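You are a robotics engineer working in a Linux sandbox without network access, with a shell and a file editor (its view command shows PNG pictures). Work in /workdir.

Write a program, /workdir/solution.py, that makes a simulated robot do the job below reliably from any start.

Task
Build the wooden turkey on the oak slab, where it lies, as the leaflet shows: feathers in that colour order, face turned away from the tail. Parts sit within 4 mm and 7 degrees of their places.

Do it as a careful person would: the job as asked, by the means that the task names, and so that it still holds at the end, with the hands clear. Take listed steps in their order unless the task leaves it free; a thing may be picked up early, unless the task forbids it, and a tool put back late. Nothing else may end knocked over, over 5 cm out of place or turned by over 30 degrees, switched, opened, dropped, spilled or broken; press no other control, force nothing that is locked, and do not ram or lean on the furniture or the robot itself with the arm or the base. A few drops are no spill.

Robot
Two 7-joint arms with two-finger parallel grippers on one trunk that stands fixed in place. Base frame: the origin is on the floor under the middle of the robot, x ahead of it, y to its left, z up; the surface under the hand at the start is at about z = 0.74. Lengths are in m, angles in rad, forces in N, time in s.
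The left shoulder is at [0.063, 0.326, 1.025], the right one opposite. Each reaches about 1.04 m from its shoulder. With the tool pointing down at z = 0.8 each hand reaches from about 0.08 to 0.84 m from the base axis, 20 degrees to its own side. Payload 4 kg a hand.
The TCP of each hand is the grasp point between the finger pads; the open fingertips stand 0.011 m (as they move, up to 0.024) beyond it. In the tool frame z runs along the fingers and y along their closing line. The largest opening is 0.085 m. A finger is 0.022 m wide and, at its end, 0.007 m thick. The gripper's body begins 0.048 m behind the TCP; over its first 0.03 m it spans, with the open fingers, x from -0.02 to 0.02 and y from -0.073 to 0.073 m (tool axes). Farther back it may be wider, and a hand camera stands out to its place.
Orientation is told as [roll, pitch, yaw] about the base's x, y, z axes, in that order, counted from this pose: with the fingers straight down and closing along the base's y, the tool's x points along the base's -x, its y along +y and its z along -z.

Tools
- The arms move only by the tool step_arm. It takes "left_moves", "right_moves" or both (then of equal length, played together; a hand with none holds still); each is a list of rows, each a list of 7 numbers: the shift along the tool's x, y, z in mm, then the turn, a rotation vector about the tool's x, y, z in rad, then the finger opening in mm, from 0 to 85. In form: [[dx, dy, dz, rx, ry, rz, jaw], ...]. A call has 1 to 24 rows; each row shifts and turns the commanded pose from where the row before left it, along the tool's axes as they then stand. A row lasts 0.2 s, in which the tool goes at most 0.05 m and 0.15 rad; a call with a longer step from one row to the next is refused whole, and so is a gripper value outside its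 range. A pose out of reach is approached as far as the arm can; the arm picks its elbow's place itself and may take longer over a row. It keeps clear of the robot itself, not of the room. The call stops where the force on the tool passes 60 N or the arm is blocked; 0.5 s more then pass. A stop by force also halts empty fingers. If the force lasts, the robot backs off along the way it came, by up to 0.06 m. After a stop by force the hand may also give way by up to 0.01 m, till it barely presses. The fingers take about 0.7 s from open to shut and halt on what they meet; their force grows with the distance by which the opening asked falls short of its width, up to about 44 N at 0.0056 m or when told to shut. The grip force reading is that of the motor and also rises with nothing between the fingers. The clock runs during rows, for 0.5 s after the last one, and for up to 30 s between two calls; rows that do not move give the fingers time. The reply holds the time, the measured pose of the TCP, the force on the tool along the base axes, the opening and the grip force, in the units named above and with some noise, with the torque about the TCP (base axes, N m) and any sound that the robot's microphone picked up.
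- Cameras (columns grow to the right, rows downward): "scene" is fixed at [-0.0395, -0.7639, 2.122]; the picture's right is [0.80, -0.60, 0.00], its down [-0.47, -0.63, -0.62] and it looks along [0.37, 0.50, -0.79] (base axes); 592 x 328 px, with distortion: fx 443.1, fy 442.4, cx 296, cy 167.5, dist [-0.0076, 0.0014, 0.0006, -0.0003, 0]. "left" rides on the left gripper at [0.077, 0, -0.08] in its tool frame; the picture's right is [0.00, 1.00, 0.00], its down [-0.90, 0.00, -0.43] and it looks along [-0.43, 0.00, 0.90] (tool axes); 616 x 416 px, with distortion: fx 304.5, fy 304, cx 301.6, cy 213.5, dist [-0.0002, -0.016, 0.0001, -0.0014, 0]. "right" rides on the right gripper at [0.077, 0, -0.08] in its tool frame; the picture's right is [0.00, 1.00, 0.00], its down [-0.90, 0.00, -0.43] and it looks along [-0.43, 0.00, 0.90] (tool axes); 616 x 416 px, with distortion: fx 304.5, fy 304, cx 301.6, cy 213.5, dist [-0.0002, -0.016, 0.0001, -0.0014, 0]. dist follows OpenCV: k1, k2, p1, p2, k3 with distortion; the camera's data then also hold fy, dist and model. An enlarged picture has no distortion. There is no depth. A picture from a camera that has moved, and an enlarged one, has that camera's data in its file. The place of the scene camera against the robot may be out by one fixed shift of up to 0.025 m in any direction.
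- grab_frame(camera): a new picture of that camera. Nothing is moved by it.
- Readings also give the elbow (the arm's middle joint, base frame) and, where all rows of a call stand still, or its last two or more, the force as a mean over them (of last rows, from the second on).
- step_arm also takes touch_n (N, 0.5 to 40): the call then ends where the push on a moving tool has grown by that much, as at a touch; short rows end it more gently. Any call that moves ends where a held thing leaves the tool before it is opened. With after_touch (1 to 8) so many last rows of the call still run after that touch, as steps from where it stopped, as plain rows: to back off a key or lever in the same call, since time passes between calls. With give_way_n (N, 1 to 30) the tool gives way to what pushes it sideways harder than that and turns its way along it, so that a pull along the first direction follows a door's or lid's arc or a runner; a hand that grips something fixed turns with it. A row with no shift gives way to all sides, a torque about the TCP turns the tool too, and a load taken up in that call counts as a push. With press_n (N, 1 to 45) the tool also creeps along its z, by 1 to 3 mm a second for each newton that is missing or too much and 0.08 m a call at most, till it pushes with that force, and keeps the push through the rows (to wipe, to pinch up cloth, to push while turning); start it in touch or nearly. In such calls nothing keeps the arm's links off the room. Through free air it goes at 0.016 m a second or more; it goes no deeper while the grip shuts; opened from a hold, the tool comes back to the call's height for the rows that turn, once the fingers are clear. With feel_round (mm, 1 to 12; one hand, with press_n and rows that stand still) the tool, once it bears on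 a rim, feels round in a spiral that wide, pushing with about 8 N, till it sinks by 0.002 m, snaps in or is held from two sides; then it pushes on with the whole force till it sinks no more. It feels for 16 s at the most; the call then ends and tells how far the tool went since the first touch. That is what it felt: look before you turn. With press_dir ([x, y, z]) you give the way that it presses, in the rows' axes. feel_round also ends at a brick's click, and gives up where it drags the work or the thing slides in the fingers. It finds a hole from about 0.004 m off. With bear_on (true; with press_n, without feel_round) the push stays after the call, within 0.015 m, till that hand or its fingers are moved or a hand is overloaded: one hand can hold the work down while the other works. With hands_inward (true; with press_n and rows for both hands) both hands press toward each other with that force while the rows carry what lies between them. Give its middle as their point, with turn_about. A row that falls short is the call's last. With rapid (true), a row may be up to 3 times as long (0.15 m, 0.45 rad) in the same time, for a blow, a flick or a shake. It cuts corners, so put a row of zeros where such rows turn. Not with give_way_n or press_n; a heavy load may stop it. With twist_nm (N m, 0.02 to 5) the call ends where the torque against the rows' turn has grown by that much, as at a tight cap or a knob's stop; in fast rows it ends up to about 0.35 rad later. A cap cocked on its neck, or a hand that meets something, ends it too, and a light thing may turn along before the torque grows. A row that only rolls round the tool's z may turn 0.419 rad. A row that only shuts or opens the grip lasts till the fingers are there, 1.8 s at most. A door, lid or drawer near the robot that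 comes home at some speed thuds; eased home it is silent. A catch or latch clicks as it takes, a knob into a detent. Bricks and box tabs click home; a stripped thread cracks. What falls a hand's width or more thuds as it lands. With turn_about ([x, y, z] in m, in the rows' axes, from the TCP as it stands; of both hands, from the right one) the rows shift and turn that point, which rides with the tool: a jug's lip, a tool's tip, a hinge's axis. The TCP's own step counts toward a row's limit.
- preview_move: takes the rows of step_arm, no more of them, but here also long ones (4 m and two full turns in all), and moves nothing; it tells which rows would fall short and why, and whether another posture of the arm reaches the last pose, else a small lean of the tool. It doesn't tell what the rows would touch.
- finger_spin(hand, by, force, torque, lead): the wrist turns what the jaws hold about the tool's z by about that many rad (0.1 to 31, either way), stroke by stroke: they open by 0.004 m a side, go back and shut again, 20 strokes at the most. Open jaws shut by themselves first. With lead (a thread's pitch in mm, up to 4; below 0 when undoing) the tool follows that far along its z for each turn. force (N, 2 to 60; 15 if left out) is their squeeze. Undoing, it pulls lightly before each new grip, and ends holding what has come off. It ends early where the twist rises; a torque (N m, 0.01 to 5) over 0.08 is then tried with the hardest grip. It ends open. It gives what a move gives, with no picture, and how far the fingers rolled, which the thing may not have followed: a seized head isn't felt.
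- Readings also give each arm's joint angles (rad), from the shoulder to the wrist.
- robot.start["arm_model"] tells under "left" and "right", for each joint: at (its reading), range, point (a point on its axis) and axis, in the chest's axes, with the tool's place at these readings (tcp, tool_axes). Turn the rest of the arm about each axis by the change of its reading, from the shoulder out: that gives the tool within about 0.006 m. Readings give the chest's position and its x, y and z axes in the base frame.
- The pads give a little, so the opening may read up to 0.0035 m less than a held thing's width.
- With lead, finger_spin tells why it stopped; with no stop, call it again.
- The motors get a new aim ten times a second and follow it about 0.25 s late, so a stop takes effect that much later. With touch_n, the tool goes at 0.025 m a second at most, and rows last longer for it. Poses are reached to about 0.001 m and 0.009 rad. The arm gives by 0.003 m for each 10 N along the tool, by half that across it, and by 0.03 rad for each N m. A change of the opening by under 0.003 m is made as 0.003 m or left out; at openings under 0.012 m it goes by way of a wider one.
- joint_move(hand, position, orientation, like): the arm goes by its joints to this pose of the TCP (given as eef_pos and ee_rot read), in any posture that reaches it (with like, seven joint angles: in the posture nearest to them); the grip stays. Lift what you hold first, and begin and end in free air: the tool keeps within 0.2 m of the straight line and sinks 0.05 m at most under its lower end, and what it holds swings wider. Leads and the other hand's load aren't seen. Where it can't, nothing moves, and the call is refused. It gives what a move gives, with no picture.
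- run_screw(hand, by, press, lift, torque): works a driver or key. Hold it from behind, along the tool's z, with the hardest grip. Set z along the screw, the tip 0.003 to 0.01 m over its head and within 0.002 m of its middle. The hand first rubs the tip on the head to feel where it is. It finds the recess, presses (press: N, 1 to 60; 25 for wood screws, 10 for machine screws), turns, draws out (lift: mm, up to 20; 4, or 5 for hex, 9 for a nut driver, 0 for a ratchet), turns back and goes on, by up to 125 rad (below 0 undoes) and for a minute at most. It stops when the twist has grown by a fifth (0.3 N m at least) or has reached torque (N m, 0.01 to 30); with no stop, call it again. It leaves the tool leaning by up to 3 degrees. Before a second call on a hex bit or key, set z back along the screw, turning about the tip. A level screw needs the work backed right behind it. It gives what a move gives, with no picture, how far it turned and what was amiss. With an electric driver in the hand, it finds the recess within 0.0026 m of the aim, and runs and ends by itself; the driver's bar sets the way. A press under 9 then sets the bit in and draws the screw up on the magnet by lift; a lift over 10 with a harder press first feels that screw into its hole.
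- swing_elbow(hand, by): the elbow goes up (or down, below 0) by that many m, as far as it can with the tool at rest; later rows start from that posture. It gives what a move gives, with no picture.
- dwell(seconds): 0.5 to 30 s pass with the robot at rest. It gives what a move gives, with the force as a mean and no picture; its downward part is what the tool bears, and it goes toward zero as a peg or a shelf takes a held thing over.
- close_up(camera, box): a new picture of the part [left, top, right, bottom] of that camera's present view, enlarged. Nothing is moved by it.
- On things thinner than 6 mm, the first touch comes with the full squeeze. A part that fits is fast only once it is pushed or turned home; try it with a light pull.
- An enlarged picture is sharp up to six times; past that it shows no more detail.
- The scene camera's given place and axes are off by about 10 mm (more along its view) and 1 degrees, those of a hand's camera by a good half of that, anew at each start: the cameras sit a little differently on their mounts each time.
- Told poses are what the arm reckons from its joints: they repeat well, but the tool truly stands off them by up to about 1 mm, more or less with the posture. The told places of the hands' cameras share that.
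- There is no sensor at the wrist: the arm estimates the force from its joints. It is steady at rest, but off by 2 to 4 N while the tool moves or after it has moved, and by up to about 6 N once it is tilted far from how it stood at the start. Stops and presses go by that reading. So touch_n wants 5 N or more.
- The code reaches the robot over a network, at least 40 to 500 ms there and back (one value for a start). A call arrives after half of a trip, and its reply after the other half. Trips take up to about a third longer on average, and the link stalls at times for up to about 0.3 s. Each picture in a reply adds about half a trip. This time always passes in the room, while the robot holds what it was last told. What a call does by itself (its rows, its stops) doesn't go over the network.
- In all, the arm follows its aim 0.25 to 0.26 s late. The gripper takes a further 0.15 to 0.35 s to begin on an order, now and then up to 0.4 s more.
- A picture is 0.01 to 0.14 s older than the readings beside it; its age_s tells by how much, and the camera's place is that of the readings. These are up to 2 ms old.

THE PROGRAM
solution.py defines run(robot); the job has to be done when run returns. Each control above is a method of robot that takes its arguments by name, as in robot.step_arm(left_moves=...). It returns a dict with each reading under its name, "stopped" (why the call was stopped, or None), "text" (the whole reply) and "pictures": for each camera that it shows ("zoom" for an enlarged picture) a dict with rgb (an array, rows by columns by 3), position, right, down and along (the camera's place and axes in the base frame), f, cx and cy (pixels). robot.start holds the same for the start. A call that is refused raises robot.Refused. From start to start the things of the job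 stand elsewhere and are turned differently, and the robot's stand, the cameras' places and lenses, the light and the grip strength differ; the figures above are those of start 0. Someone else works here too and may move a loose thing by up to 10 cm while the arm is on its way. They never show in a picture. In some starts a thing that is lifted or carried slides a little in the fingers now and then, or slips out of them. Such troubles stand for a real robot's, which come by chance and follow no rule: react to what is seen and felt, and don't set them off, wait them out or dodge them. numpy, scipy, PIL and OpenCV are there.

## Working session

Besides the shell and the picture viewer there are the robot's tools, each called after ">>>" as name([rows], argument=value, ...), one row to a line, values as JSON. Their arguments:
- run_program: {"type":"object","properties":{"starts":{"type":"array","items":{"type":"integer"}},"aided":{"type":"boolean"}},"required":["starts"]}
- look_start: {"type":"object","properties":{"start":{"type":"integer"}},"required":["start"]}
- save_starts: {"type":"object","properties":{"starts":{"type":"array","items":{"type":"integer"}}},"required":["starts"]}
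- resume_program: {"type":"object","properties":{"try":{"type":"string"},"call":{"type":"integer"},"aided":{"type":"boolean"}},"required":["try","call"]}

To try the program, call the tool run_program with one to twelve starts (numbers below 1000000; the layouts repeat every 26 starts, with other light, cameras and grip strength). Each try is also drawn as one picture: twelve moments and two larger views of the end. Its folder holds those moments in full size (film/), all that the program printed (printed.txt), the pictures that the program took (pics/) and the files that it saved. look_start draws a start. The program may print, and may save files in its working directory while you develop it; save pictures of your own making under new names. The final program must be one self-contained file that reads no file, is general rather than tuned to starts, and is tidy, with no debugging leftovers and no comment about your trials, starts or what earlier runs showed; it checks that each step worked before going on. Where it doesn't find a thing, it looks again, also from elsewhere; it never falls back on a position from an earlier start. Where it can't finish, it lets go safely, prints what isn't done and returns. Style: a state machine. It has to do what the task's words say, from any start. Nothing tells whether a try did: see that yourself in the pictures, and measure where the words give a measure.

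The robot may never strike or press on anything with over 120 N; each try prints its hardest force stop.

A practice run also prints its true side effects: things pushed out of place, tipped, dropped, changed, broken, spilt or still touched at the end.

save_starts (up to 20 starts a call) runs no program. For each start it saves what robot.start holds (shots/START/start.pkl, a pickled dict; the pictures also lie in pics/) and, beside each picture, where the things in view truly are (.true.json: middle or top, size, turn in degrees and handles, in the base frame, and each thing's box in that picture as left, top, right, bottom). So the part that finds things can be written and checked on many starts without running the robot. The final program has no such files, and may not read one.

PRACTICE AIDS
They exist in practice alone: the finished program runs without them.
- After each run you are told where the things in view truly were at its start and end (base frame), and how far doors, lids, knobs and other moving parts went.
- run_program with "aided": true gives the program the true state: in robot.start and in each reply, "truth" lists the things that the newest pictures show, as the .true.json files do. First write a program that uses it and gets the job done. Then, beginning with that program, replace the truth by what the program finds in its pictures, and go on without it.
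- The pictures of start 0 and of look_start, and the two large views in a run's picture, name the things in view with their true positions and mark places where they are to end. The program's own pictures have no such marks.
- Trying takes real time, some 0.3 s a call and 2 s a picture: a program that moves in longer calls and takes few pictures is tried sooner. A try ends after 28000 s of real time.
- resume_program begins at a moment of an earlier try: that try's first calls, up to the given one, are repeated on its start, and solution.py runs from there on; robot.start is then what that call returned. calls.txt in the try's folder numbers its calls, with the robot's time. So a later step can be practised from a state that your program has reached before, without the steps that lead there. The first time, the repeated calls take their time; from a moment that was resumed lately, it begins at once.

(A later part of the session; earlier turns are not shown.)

```bash
cd /workdir && cat src/30_vision.py && cat dev/core.py && cat dev/base0.py
```

```text
# ---------------------------------------------------------------- vision


class View:
    """One picture. The camera's true pose is the told one, corrected by its mount's error."""

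    def __init__(self, picture, told, mount, blockers=()):
        self.rgb = np.asarray(picture["rgb"])
        self.image = cv2.GaussianBlur(np.log(self.rgb.astype(np.float32) + 20), (0, 0), 0.8)
        self.focal = np.array([picture["f"], picture.get("fy", picture["f"])])
        self.middle = np.array([picture["cx"], picture["cy"]]) - PIXEL_CENTRE
        self.lens = picture.get("dist")
        self.told, self.mount, self.blockers = told, mount, list(blockers)

    @property
    def camera(self):
        return self.told.pose @ self.mount.pose

    def project(self, points):
        local = apply(inv(self.camera), points)
        flat = local[..., :2] / np.maximum(local[..., 2:], 1e-3)
        if self.lens is not None:
            k1, k2, p1, p2 = self.lens[:4]
            x, y = np.clip(flat[..., 0], -2, 2), np.clip(flat[..., 1], -2, 2)
            r = x * x + y * y
            grow = 1 + k1 * r + k2 * r * r
            flat = np.stack([x * grow + 2 * p1 * x * y + p2 * (r + 2 * x * x),
                             y * grow + 2 * p2 * x * y + p1 * (r + 2 * y * y)], -1)
        return flat * self.focal + self.middle

    def inside(self, pixels, border=2):
        return ((pixels > border) & (pixels < np.array(self.rgb.shape[1::-1]) - 1 - border)).all(-1)

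    def hidden(self, points, things):
        eye = self.camera[:3, 3]
        out = np.zeros(len(points), bool)
        for thing in (*things, *self.blockers):
            back = inv(thing.pose)
            out[~out] = thing.shape.hides(apply(back, eye), apply(back, points[~out]))
        return out

    def outline(self, thing, others=()):
        """Points on the edges of a thing that this picture shows, and the edges' directions."""
        rows = thing.shape.samples
        to_eye = unit(apply(inv(thing.pose), self.camera[:3, 3]) - rows[:, :3])
        first, second = (rows[:, 6:9] * to_eye).sum(1), (rows[:, 9:12] * to_eye).sum(1)
        shown = (first * second < 0) | ((rows[:, 12] > 0) & (np.minimum(first, second) > 0.08))
        rows = rows[shown & (np.abs((rows[:, 3:6] * to_eye).sum(1)) < 0.95)]
        points, ways = apply(thing.pose, rows[:, :3]), rows[:, 3:6] @ thing.pose[:3, :3].T
        keep = self.inside(self.project(points), 4)
        keep[keep] = ~self.hidden(points[keep], [thing, *(o for o in others if o is not thing)])
        return points[keep], ways[keep]


def camera_pose(picture):
    axes = np.column_stack([picture["right"], picture["down"], picture["along"]])
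    return pose(Rotation.from_matrix(axes).as_matrix(), picture["position"])


def sample(image, pixels):
    pixels = pixels.astype(np.float32)
    return cv2.remap(image, pixels[..., 0], pixels[..., 1], cv2.INTER_LINEAR, borderMode=cv2.BORDER_REPLICATE)


class Matches:
    """For each point of a thing's outline, the picture's edges that lie across from it."""

    def __init__(self, view, thing, points, ways, reach):
        self.view, self.thing, self.points, self.ways = view, thing, points, ways
        camera = view.camera
        self.pixels = view.project(points)
        along = unit(view.project(points + 0.1 * MM * ways) - self.pixels)
        self.across = along[:, ::-1] * (1, -1)
        local = apply(inv(camera), points)
        self.scale = view.focal[0] / local[:, 2]
        slope = np.c_[self.across, -(self.across * local[:, :2]).sum(1) / local[:, 2]]
        self.slope = (slope * self.scale[:, None]) @ camera[:3, :3].T
        width = int(np.clip(reach * np.median(self.scale), 3, 70)) + 2
        steps = np.arange(-width, width + 1)
        lines = self.pixels[:, None] + steps[:, None] * self.across[:, None]
        profile = sum(sample(view.image, lines + side * along[:, None]) for side in (-1.5, 0, 1.5)) / 3
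        change = np.linalg.norm(profile[:, 2:] - profile[:, :-2], axis=2) / 2
        left, mid, right = change[:, :-2], change[:, 1:-1], change[:, 2:]
        peak = (mid >= left) & (mid > right)
        place = steps[2:-2] + 0.5 * (left - right) / np.minimum(left - 2 * mid + right, -1e-9) * peak
        strength = peak * mid ** 3 / (mid ** 3 + EDGE_CONTRAST ** 3)
        order = np.argsort(-strength * (1 + mid) * np.exp(-(place / width) ** 2), axis=1)[:, :6]
        self.place = np.take_along_axis(place, order, 1)
        self.strength = np.take_along_axis(strength, order, 1)

    def jacobian(self, frame_pose):
        turn = frame_pose[:3, :3]
        return np.hstack([self.slope @ turn, np.cross(self.points - frame_pose[:3, 3], self.slope) @ turn])

    def pull(self, moved, blur):
        """How far each point is drawn toward edges near it (pixels), and how firmly (0 to 1)."""
        width = np.maximum(blur * self.scale, 0.7)[:, None]
        off = self.place - moved[..., None]
        weight = self.strength * np.exp(-0.5 * (off / width) ** 2)
        total = weight.sum(-1)
        return (weight * off).sum(-1) / (total + 1e-9), total / (total + 0.15), weight.max(-1)


def match(views, things, others, reach):
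    out = []
    for view, thing in product(views, things):
        points, ways = view.outline(thing, [*things, *others])
        if len(points) > 5:
            out.append(Matches(view, thing, points, ways, reach))
    return out


def refine(views, things, others=(), blurs=(2.0, 1.2, 0.7, 0.4, 0.25, 0.25)):
    """Moves every doubtful frame so that the things' edges fall on those in the pictures.

    blurs (mm) says, round by round, how far off an edge may be. Returns the information matrix's
    inverse for each frame.
    """
    frames = [*things, *(v.told for v in views), *(v.mount for v in views)]
    frames = [f for f in dict.fromkeys(frames) if f.doubt is not None]
    slot = {f: slice(6 * i, 6 * i + 6) for i, f in enumerate(frames)}
    stiffness = np.concatenate([f.doubt for f in frames]) ** -2.0
    for blur in np.array(blurs) * MM:
        found = match(views, things, others, 3 * blur)
        jacobians = []
        for m in found:
            rows = np.zeros((len(m.points), len(stiffness)))
            for frame, where, sign in ((m.thing, m.thing.pose, 1), (m.view.told, m.view.told.pose, -1),
                                       (m.view.mount, m.view.camera, -1)):
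                if frame in slot:
                    rows[:, slot[frame]] = sign * m.jacobian(where)
            jacobians.append(rows)
        offset = np.concatenate([log6(inv(f.guess) @ f.pose) for f in frames])
        step = np.zeros(len(stiffness))
        for _ in range(4):
            normal, force = np.diag(stiffness), -stiffness * (offset + step)
            for m, rows in zip(found, jacobians):
                off, firm, _ = m.pull(rows @ step, blur)
                weight = firm / (1.0 + (np.maximum(0.3 * MM, blur) * m.scale) ** 2)
                normal = normal + rows.T @ (rows * weight[:, None])
                force = force + rows.T @ (weight * off)
            step += np.linalg.solve(normal, force)
        for f in frames:
            f.pose = f.pose @ exp6(step[slot[f]])
    covariance = np.linalg.inv(normal)
    return {f: covariance[slot[f], slot[f]] for f in frames}


def support(views, thing, others=(), blur=0.4):
    """The share of a thing's outline that the pictures bear out, and the number of points tried."""
    found = match(views, [thing], others, 3 * blur * MM)
    if not found:
        return 0.0, 0
    hits = np.concatenate([m.pull(np.zeros(len(m.points)), blur * MM)[2] for m in found])
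    return float(hits.mean()), len(hits)
import os,pickle,glob
for _f in ('00_head','10_geom','30_vision'): exec(open(f'/workdir/src/{_f}.py').read())
np.set_printoptions(precision=2,suppress=True,linewidth=170)
def load(f): return pickle.load(open(f,'rb'))
def draw(view,things,others=(),scale=1.0):
    im=cv2.resize(view.rgb[:,:,::-1],None,fx=scale,fy=scale,interpolation=cv2.INTER_CUBIC)
    for t in things:
        p,w=view.outline(t,[*things,*others])
        for u in (view.project(p)+0.5)*scale-0.5: cv2.circle(im,(int(u[0]*16),int(u[1]*16)),10,(0,255,0),-1,cv2.LINE_AA,4)
    return im
from rect import tile
def rectv(view,T,ur,vr,ppm=5,grid=10,axes=(1,2),off=0):
    import rect
    c=view.camera; p=dict(rgb=view.rgb,position=c[:3,3],right=c[:3,0],down=c[:3,1],along=c[:3,2],f=view.focal[0],fy=view.focal[1],cx=view.middle[0],cy=view.middle[1])
    if view.lens is not None: p['dist']=view.lens
    n=3-sum(axes)
    return rect.rect(p,T[:3,3]+off*MM*T[:3,n],T[:3,axes[0]],T[:3,axes[1]],ur,vr,ppm,grid)
def fit_dims(par,free,build,sets,rounds=(1.5,1,0.6,0.4,0.25,0.25),verbose=True):
    """sets: list of (views, {kind:[Thing]}, others). joint fit of poses and named dims"""
    from scipy.spatial import cKDTree
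    for blur in np.array(rounds)*MM:
        sh=build(par); alt=[]
        for k in free:
            q=dict(par); q[k]+=0.1; alt.append(build(q))
        frames=[];found=[]
        for views,th,others in sets:
            things=[]
            for kind,l in th.items():
                for t in l: t.shape=sh[kind]; t.kind=kind; things.append(t)
            frames+=[*things,*(v.told for v in views),*(v.mount for v in views)]
            found+=match(views,things,others,3*blur)
        frames=[f for f in dict.fromkeys(frames) if f.doubt is not None]
        slot={f:slice(6*i,6*i+6) for i,f in enumerate(frames)}; n0=6*len(frames)
        stiff=np.r_[np.concatenate([f.doubt for f in frames])**-2.,np.full(len(free),1/1.5**2)]
        disp={}
        for kind in {m.thing.kind for m in found}:
            A=sh[kind].samples; key=lambda S:np.c_[S[:,:3],(S[:,6:9]+S[:,9:12])*0.002,np.abs(S[:,3:6])*0.002]
            D=[]
            for a in alt:
                Bm=a[kind].samples
                if Bm.shape==A.shape and np.allclose(Bm,A,atol=1e-9): D.append(np.zeros((len(A),3))); continue
                dd,j=cKDTree(key(Bm)).query(key(A)); d=Bm[j,:3]-A[:,:3]; t=Bm[j,3:6]
                d-=t*(d*t).sum(1)[:,None]; d[np.linalg.norm(d,axis=1)>0.4*MM]=0; D.append(d/0.1)
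            disp[kind]=(cKDTree(A[:,:3]),np.array(D).reshape(len(free),len(A),3))
        J=[]
        for m in found:
            r=np.zeros((len(m.points),len(stiff)))
            for f,w,s in ((m.thing,m.thing.pose,1),(m.view.told,m.view.told.pose,-1),(m.view.mount,m.view.camera,-1)):
                if f in slot: r[:,slot[f]]=s*m.jacobian(w)
            tr,D=disp[m.thing.kind]; j=tr.query(apply(inv(m.thing.pose),m.points))[1]
            r[:,n0:]=np.einsum('knc,nc->nk',D[:,j],m.slope@m.thing.pose[:3,:3]); J.append(r)
        offs=np.r_[np.concatenate([log6(inv(f.guess)@f.pose) for f in frames]),np.zeros(len(free))]; step=np.zeros(len(stiff))
        for _ in range(4):
            N,F=np.diag(stiff),-stiff*(offs+step); res=[]
            for m,r in zip(found,J):
                off,firm,_=m.pull(r@step,blur); w=firm/(1+(max(0.3*MM,blur)*m.scale)**2)
                N=N+r.T@(r*w[:,None]); F=F+r.T@(w*off); res.append(np.c_[off,firm])
            step+=np.linalg.solve(N,F)
        for f in frames: f.pose=f.pose@exp6(step[slot[f]])
        for k,d in zip(free,step[n0:]): par[k]+=d
    res=np.vstack(res); sd=np.sqrt(np.diag(np.linalg.inv(N)))[n0:]
    if verbose:
        print('rms px',np.sqrt((res[:,0]**2*res[:,1]).sum()/res[:,1].sum()).round(2),'firm',res[:,1].mean().round(2))
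        print('  '.join(f'{k}={par[k]:.2f}({s:.2f})' for k,s in zip(free,sd)))
def tw(T): d=log6(T); return np.r_[d[:3]/MM,d[3:]/DEG]
import numpy as np, pickle, cv2, time
from scipy.spatial.transform import Rotation as Rot
R0=np.diag([-1.,1,-1])
def pose(r,h):
    return np.array(r[h+'_eef_pos']), Rot.from_euler('xyz',r[h+'_ee_rot']).as_matrix()@R0
def ori(roll=0,pitch=0,yaw=0): return Rot.from_euler('xyz',[roll,pitch,yaw],degrees=True).as_matrix()@R0
def rod(a,t):
    K=np.array([[0,-a[2],a[1]],[a[2],0,-a[0]],[-a[1],a[0],0]])
    return np.eye(3)+np.sin(t)*K+(1-np.cos(t))*K@K
class Kin:
    def __init__(s,start,h):
        m=start['arm_model'][h]; s.at=np.array(m['at']); s.lim=np.array(m['range'])
        c=np.array(start['chest position']); s.pt=np.array(m['point'])+c; s.ax=np.array(m['axis']); s.ax/=np.linalg.norm(s.ax,axis=1)[:,None]
        s.tcp=np.array(m['tcp'])+c; s.R=np.array(m['tool_axes']).T
    def fk(s,q):
        R=np.eye(3);t=np.zeros(3);P=[];A=[]
        for i in range(7):
            P.append(R@s.pt[i]+t);A.append(R@s.ax[i])
            Q=rod(s.ax[i],q[i]-s.at[i]); t=t+R@(s.pt[i]-Q@s.pt[i]); R=R@Q
        return R@s.tcp+t,R@s.R,np.array(P),np.array(A)
    def ik(s,p,R,q0,it=60):
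        q=np.array(q0,float)
        for k in range(it):
            x,Q,P,A=s.fk(q)
            e=np.r_[p-x,0.3*Rot.from_matrix(R@Q.T).as_rotvec()]
            J=np.vstack([np.cross(A,x-P).T,0.3*A.T])
            Ji=J.T@np.linalg.inv(J@J.T+1e-4*np.eye(6))
            g=np.zeros(7); g[2]=-0.3*q[2]
            d=Ji@e+(np.eye(7)-Ji@J)@g*(k<it-15)
            d*=min(1,0.3/np.abs(d).max()); q=np.clip(q+d,s.lim[:,0]+0.05,s.lim[:,1]-0.05)
        return q,np.linalg.norm(e)
    def best(s,p,R):
        out=[]
        az=np.arctan2(p[1]-s.pt[1][1],p[0]-s.pt[1][0])
        for j7 in (-2,0,2):
            q,e=s.ik(p,R,[az*s.ax[0][2],0.6,0,1.3,0,1.2,j7])
            out.append((e*1000+abs(q[2])+0.3*abs(q[4])+0.05*abs(q[6]),e,q))
        return min(out,key=lambda o:o[0])[1:]
CAM=np.array([0.077,0,-0.08]); CAMR=np.array([[0,1,0],[-0.9025,0,-0.4308],[-0.4308,0,0.9025]]).T
def look_pose(target,dist,elev,az,flip=False,off=-12):
    """camera looks at target from elevation elev, travelling along azimuth az"""
    e,a=np.radians([elev,az]); al=np.array([np.cos(e)*np.cos(a),np.cos(e)*np.sin(a),-np.sin(e)])
    right=np.array([-np.sin(a),np.cos(a),0])*(-1 if flip else 1)
    C=np.c_[right,np.cross(al,right),al]@rod(np.array([1.,0,0]),np.radians(off))
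    R=C@CAMR.T; R=Rot.from_matrix(R).as_matrix()
    return np.array(target)-dist*al-R@CAM,R
class B:
    def __init__(s,robot):
        s.r=robot; s.last=robot.start; s.n=0
        if 'arm_model' in robot.start: s.k={h:Kin(robot.start,h) for h in('left','right')}
        s.jaw={'left':85,'right':85}
    def go(s,h,p,R,jaw=None,step=0.04,**kw):
        if jaw is not None: s.jaw[h]=jaw
        jaw=s.jaw[h]
        p0,Ra=pose(s.last,h); p=np.array(p)
        rv=Rot.from_matrix(Ra.T@R).as_rotvec()
        n=int(max(np.linalg.norm(p-p0)/step,np.linalg.norm(rv)/0.13))+1
        rows=[];Rc=Ra
        for i in range(n):
            rows.append([*(Rc.T@(p-p0)/n*1000),*(rv/n),jaw]); Rc=Rc@Rot.from_rotvec(rv/n).as_matrix()
        rows=[[float(x) for x in r] for r in rows]
        for i in range(0,n,24):
            s.last=s.r.step_arm(**{h+'_moves':rows[i:i+24]},**kw)
        s.rep(h,p,R)
    def rep(s,h,p,R):
        x,Q=pose(s.last,h)
        print(h,'t',s.last['time_s'],'err',np.round((x-p)*1000,1),np.round(np.degrees(Rot.from_matrix(Q@R.T).as_rotvec()),2),'q',s.last[h+'_joint angles'],'F',s.last[h+'_force'],'op',s.last[h+'_opening'],s.last['stopped'],[l for l in s.last['text'].split('\n') if ':' not in l[:22] and 'joints allow' not in l])
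    def jm(s,h,p,R):
        e,q=s.k[h].best(p,R)
        print('jm',np.round(p,3),round(e,4),np.round(q,2))
        try:
            s.last=s.r.joint_move(hand=h,position=[float(x) for x in p],orientation=[float(x) for x in Rot.from_matrix(R@R0).as_euler('xyz')],like=[float(x) for x in q])
        except s.r.Refused as ex:
            print('refused',ex); return False
        s.rep(h,p,R); return True
    def save(s,r,name,h):
        for k,p in r['pictures'].items():
            p=dict(p); p['tool']=pose(s.last,h); p['hand']=h; p['truth']=r.get('truth'); p['keys']=list(r)
            pickle.dump(p,open(f'{name}.pkl','wb'))
    def full(s,h,name):
        r=s.r.grab_frame(camera=h); s.save(r,name,h); s.pic=r['pictures'][h]
    def zoom(s,h,pt,size,name):
        p=s.pic; d=np.array(pt)-p['position']; z=d@p['along']
        u=p['cx']+p['f']*(d@p['right'])/z; v=p['cy']+p['f']*(d@p['down'])/z
        hh=max(size*p['f']/z/2,35); w=hh*616/416
        u=np.clip(u,w,616-w); v=np.clip(v,hh,416-hh)
        r=s.r.close_up(camera=h,box=[int(u-w),int(v-hh),int(u+w),int(v+hh)]); s.save(r,name,h)
```

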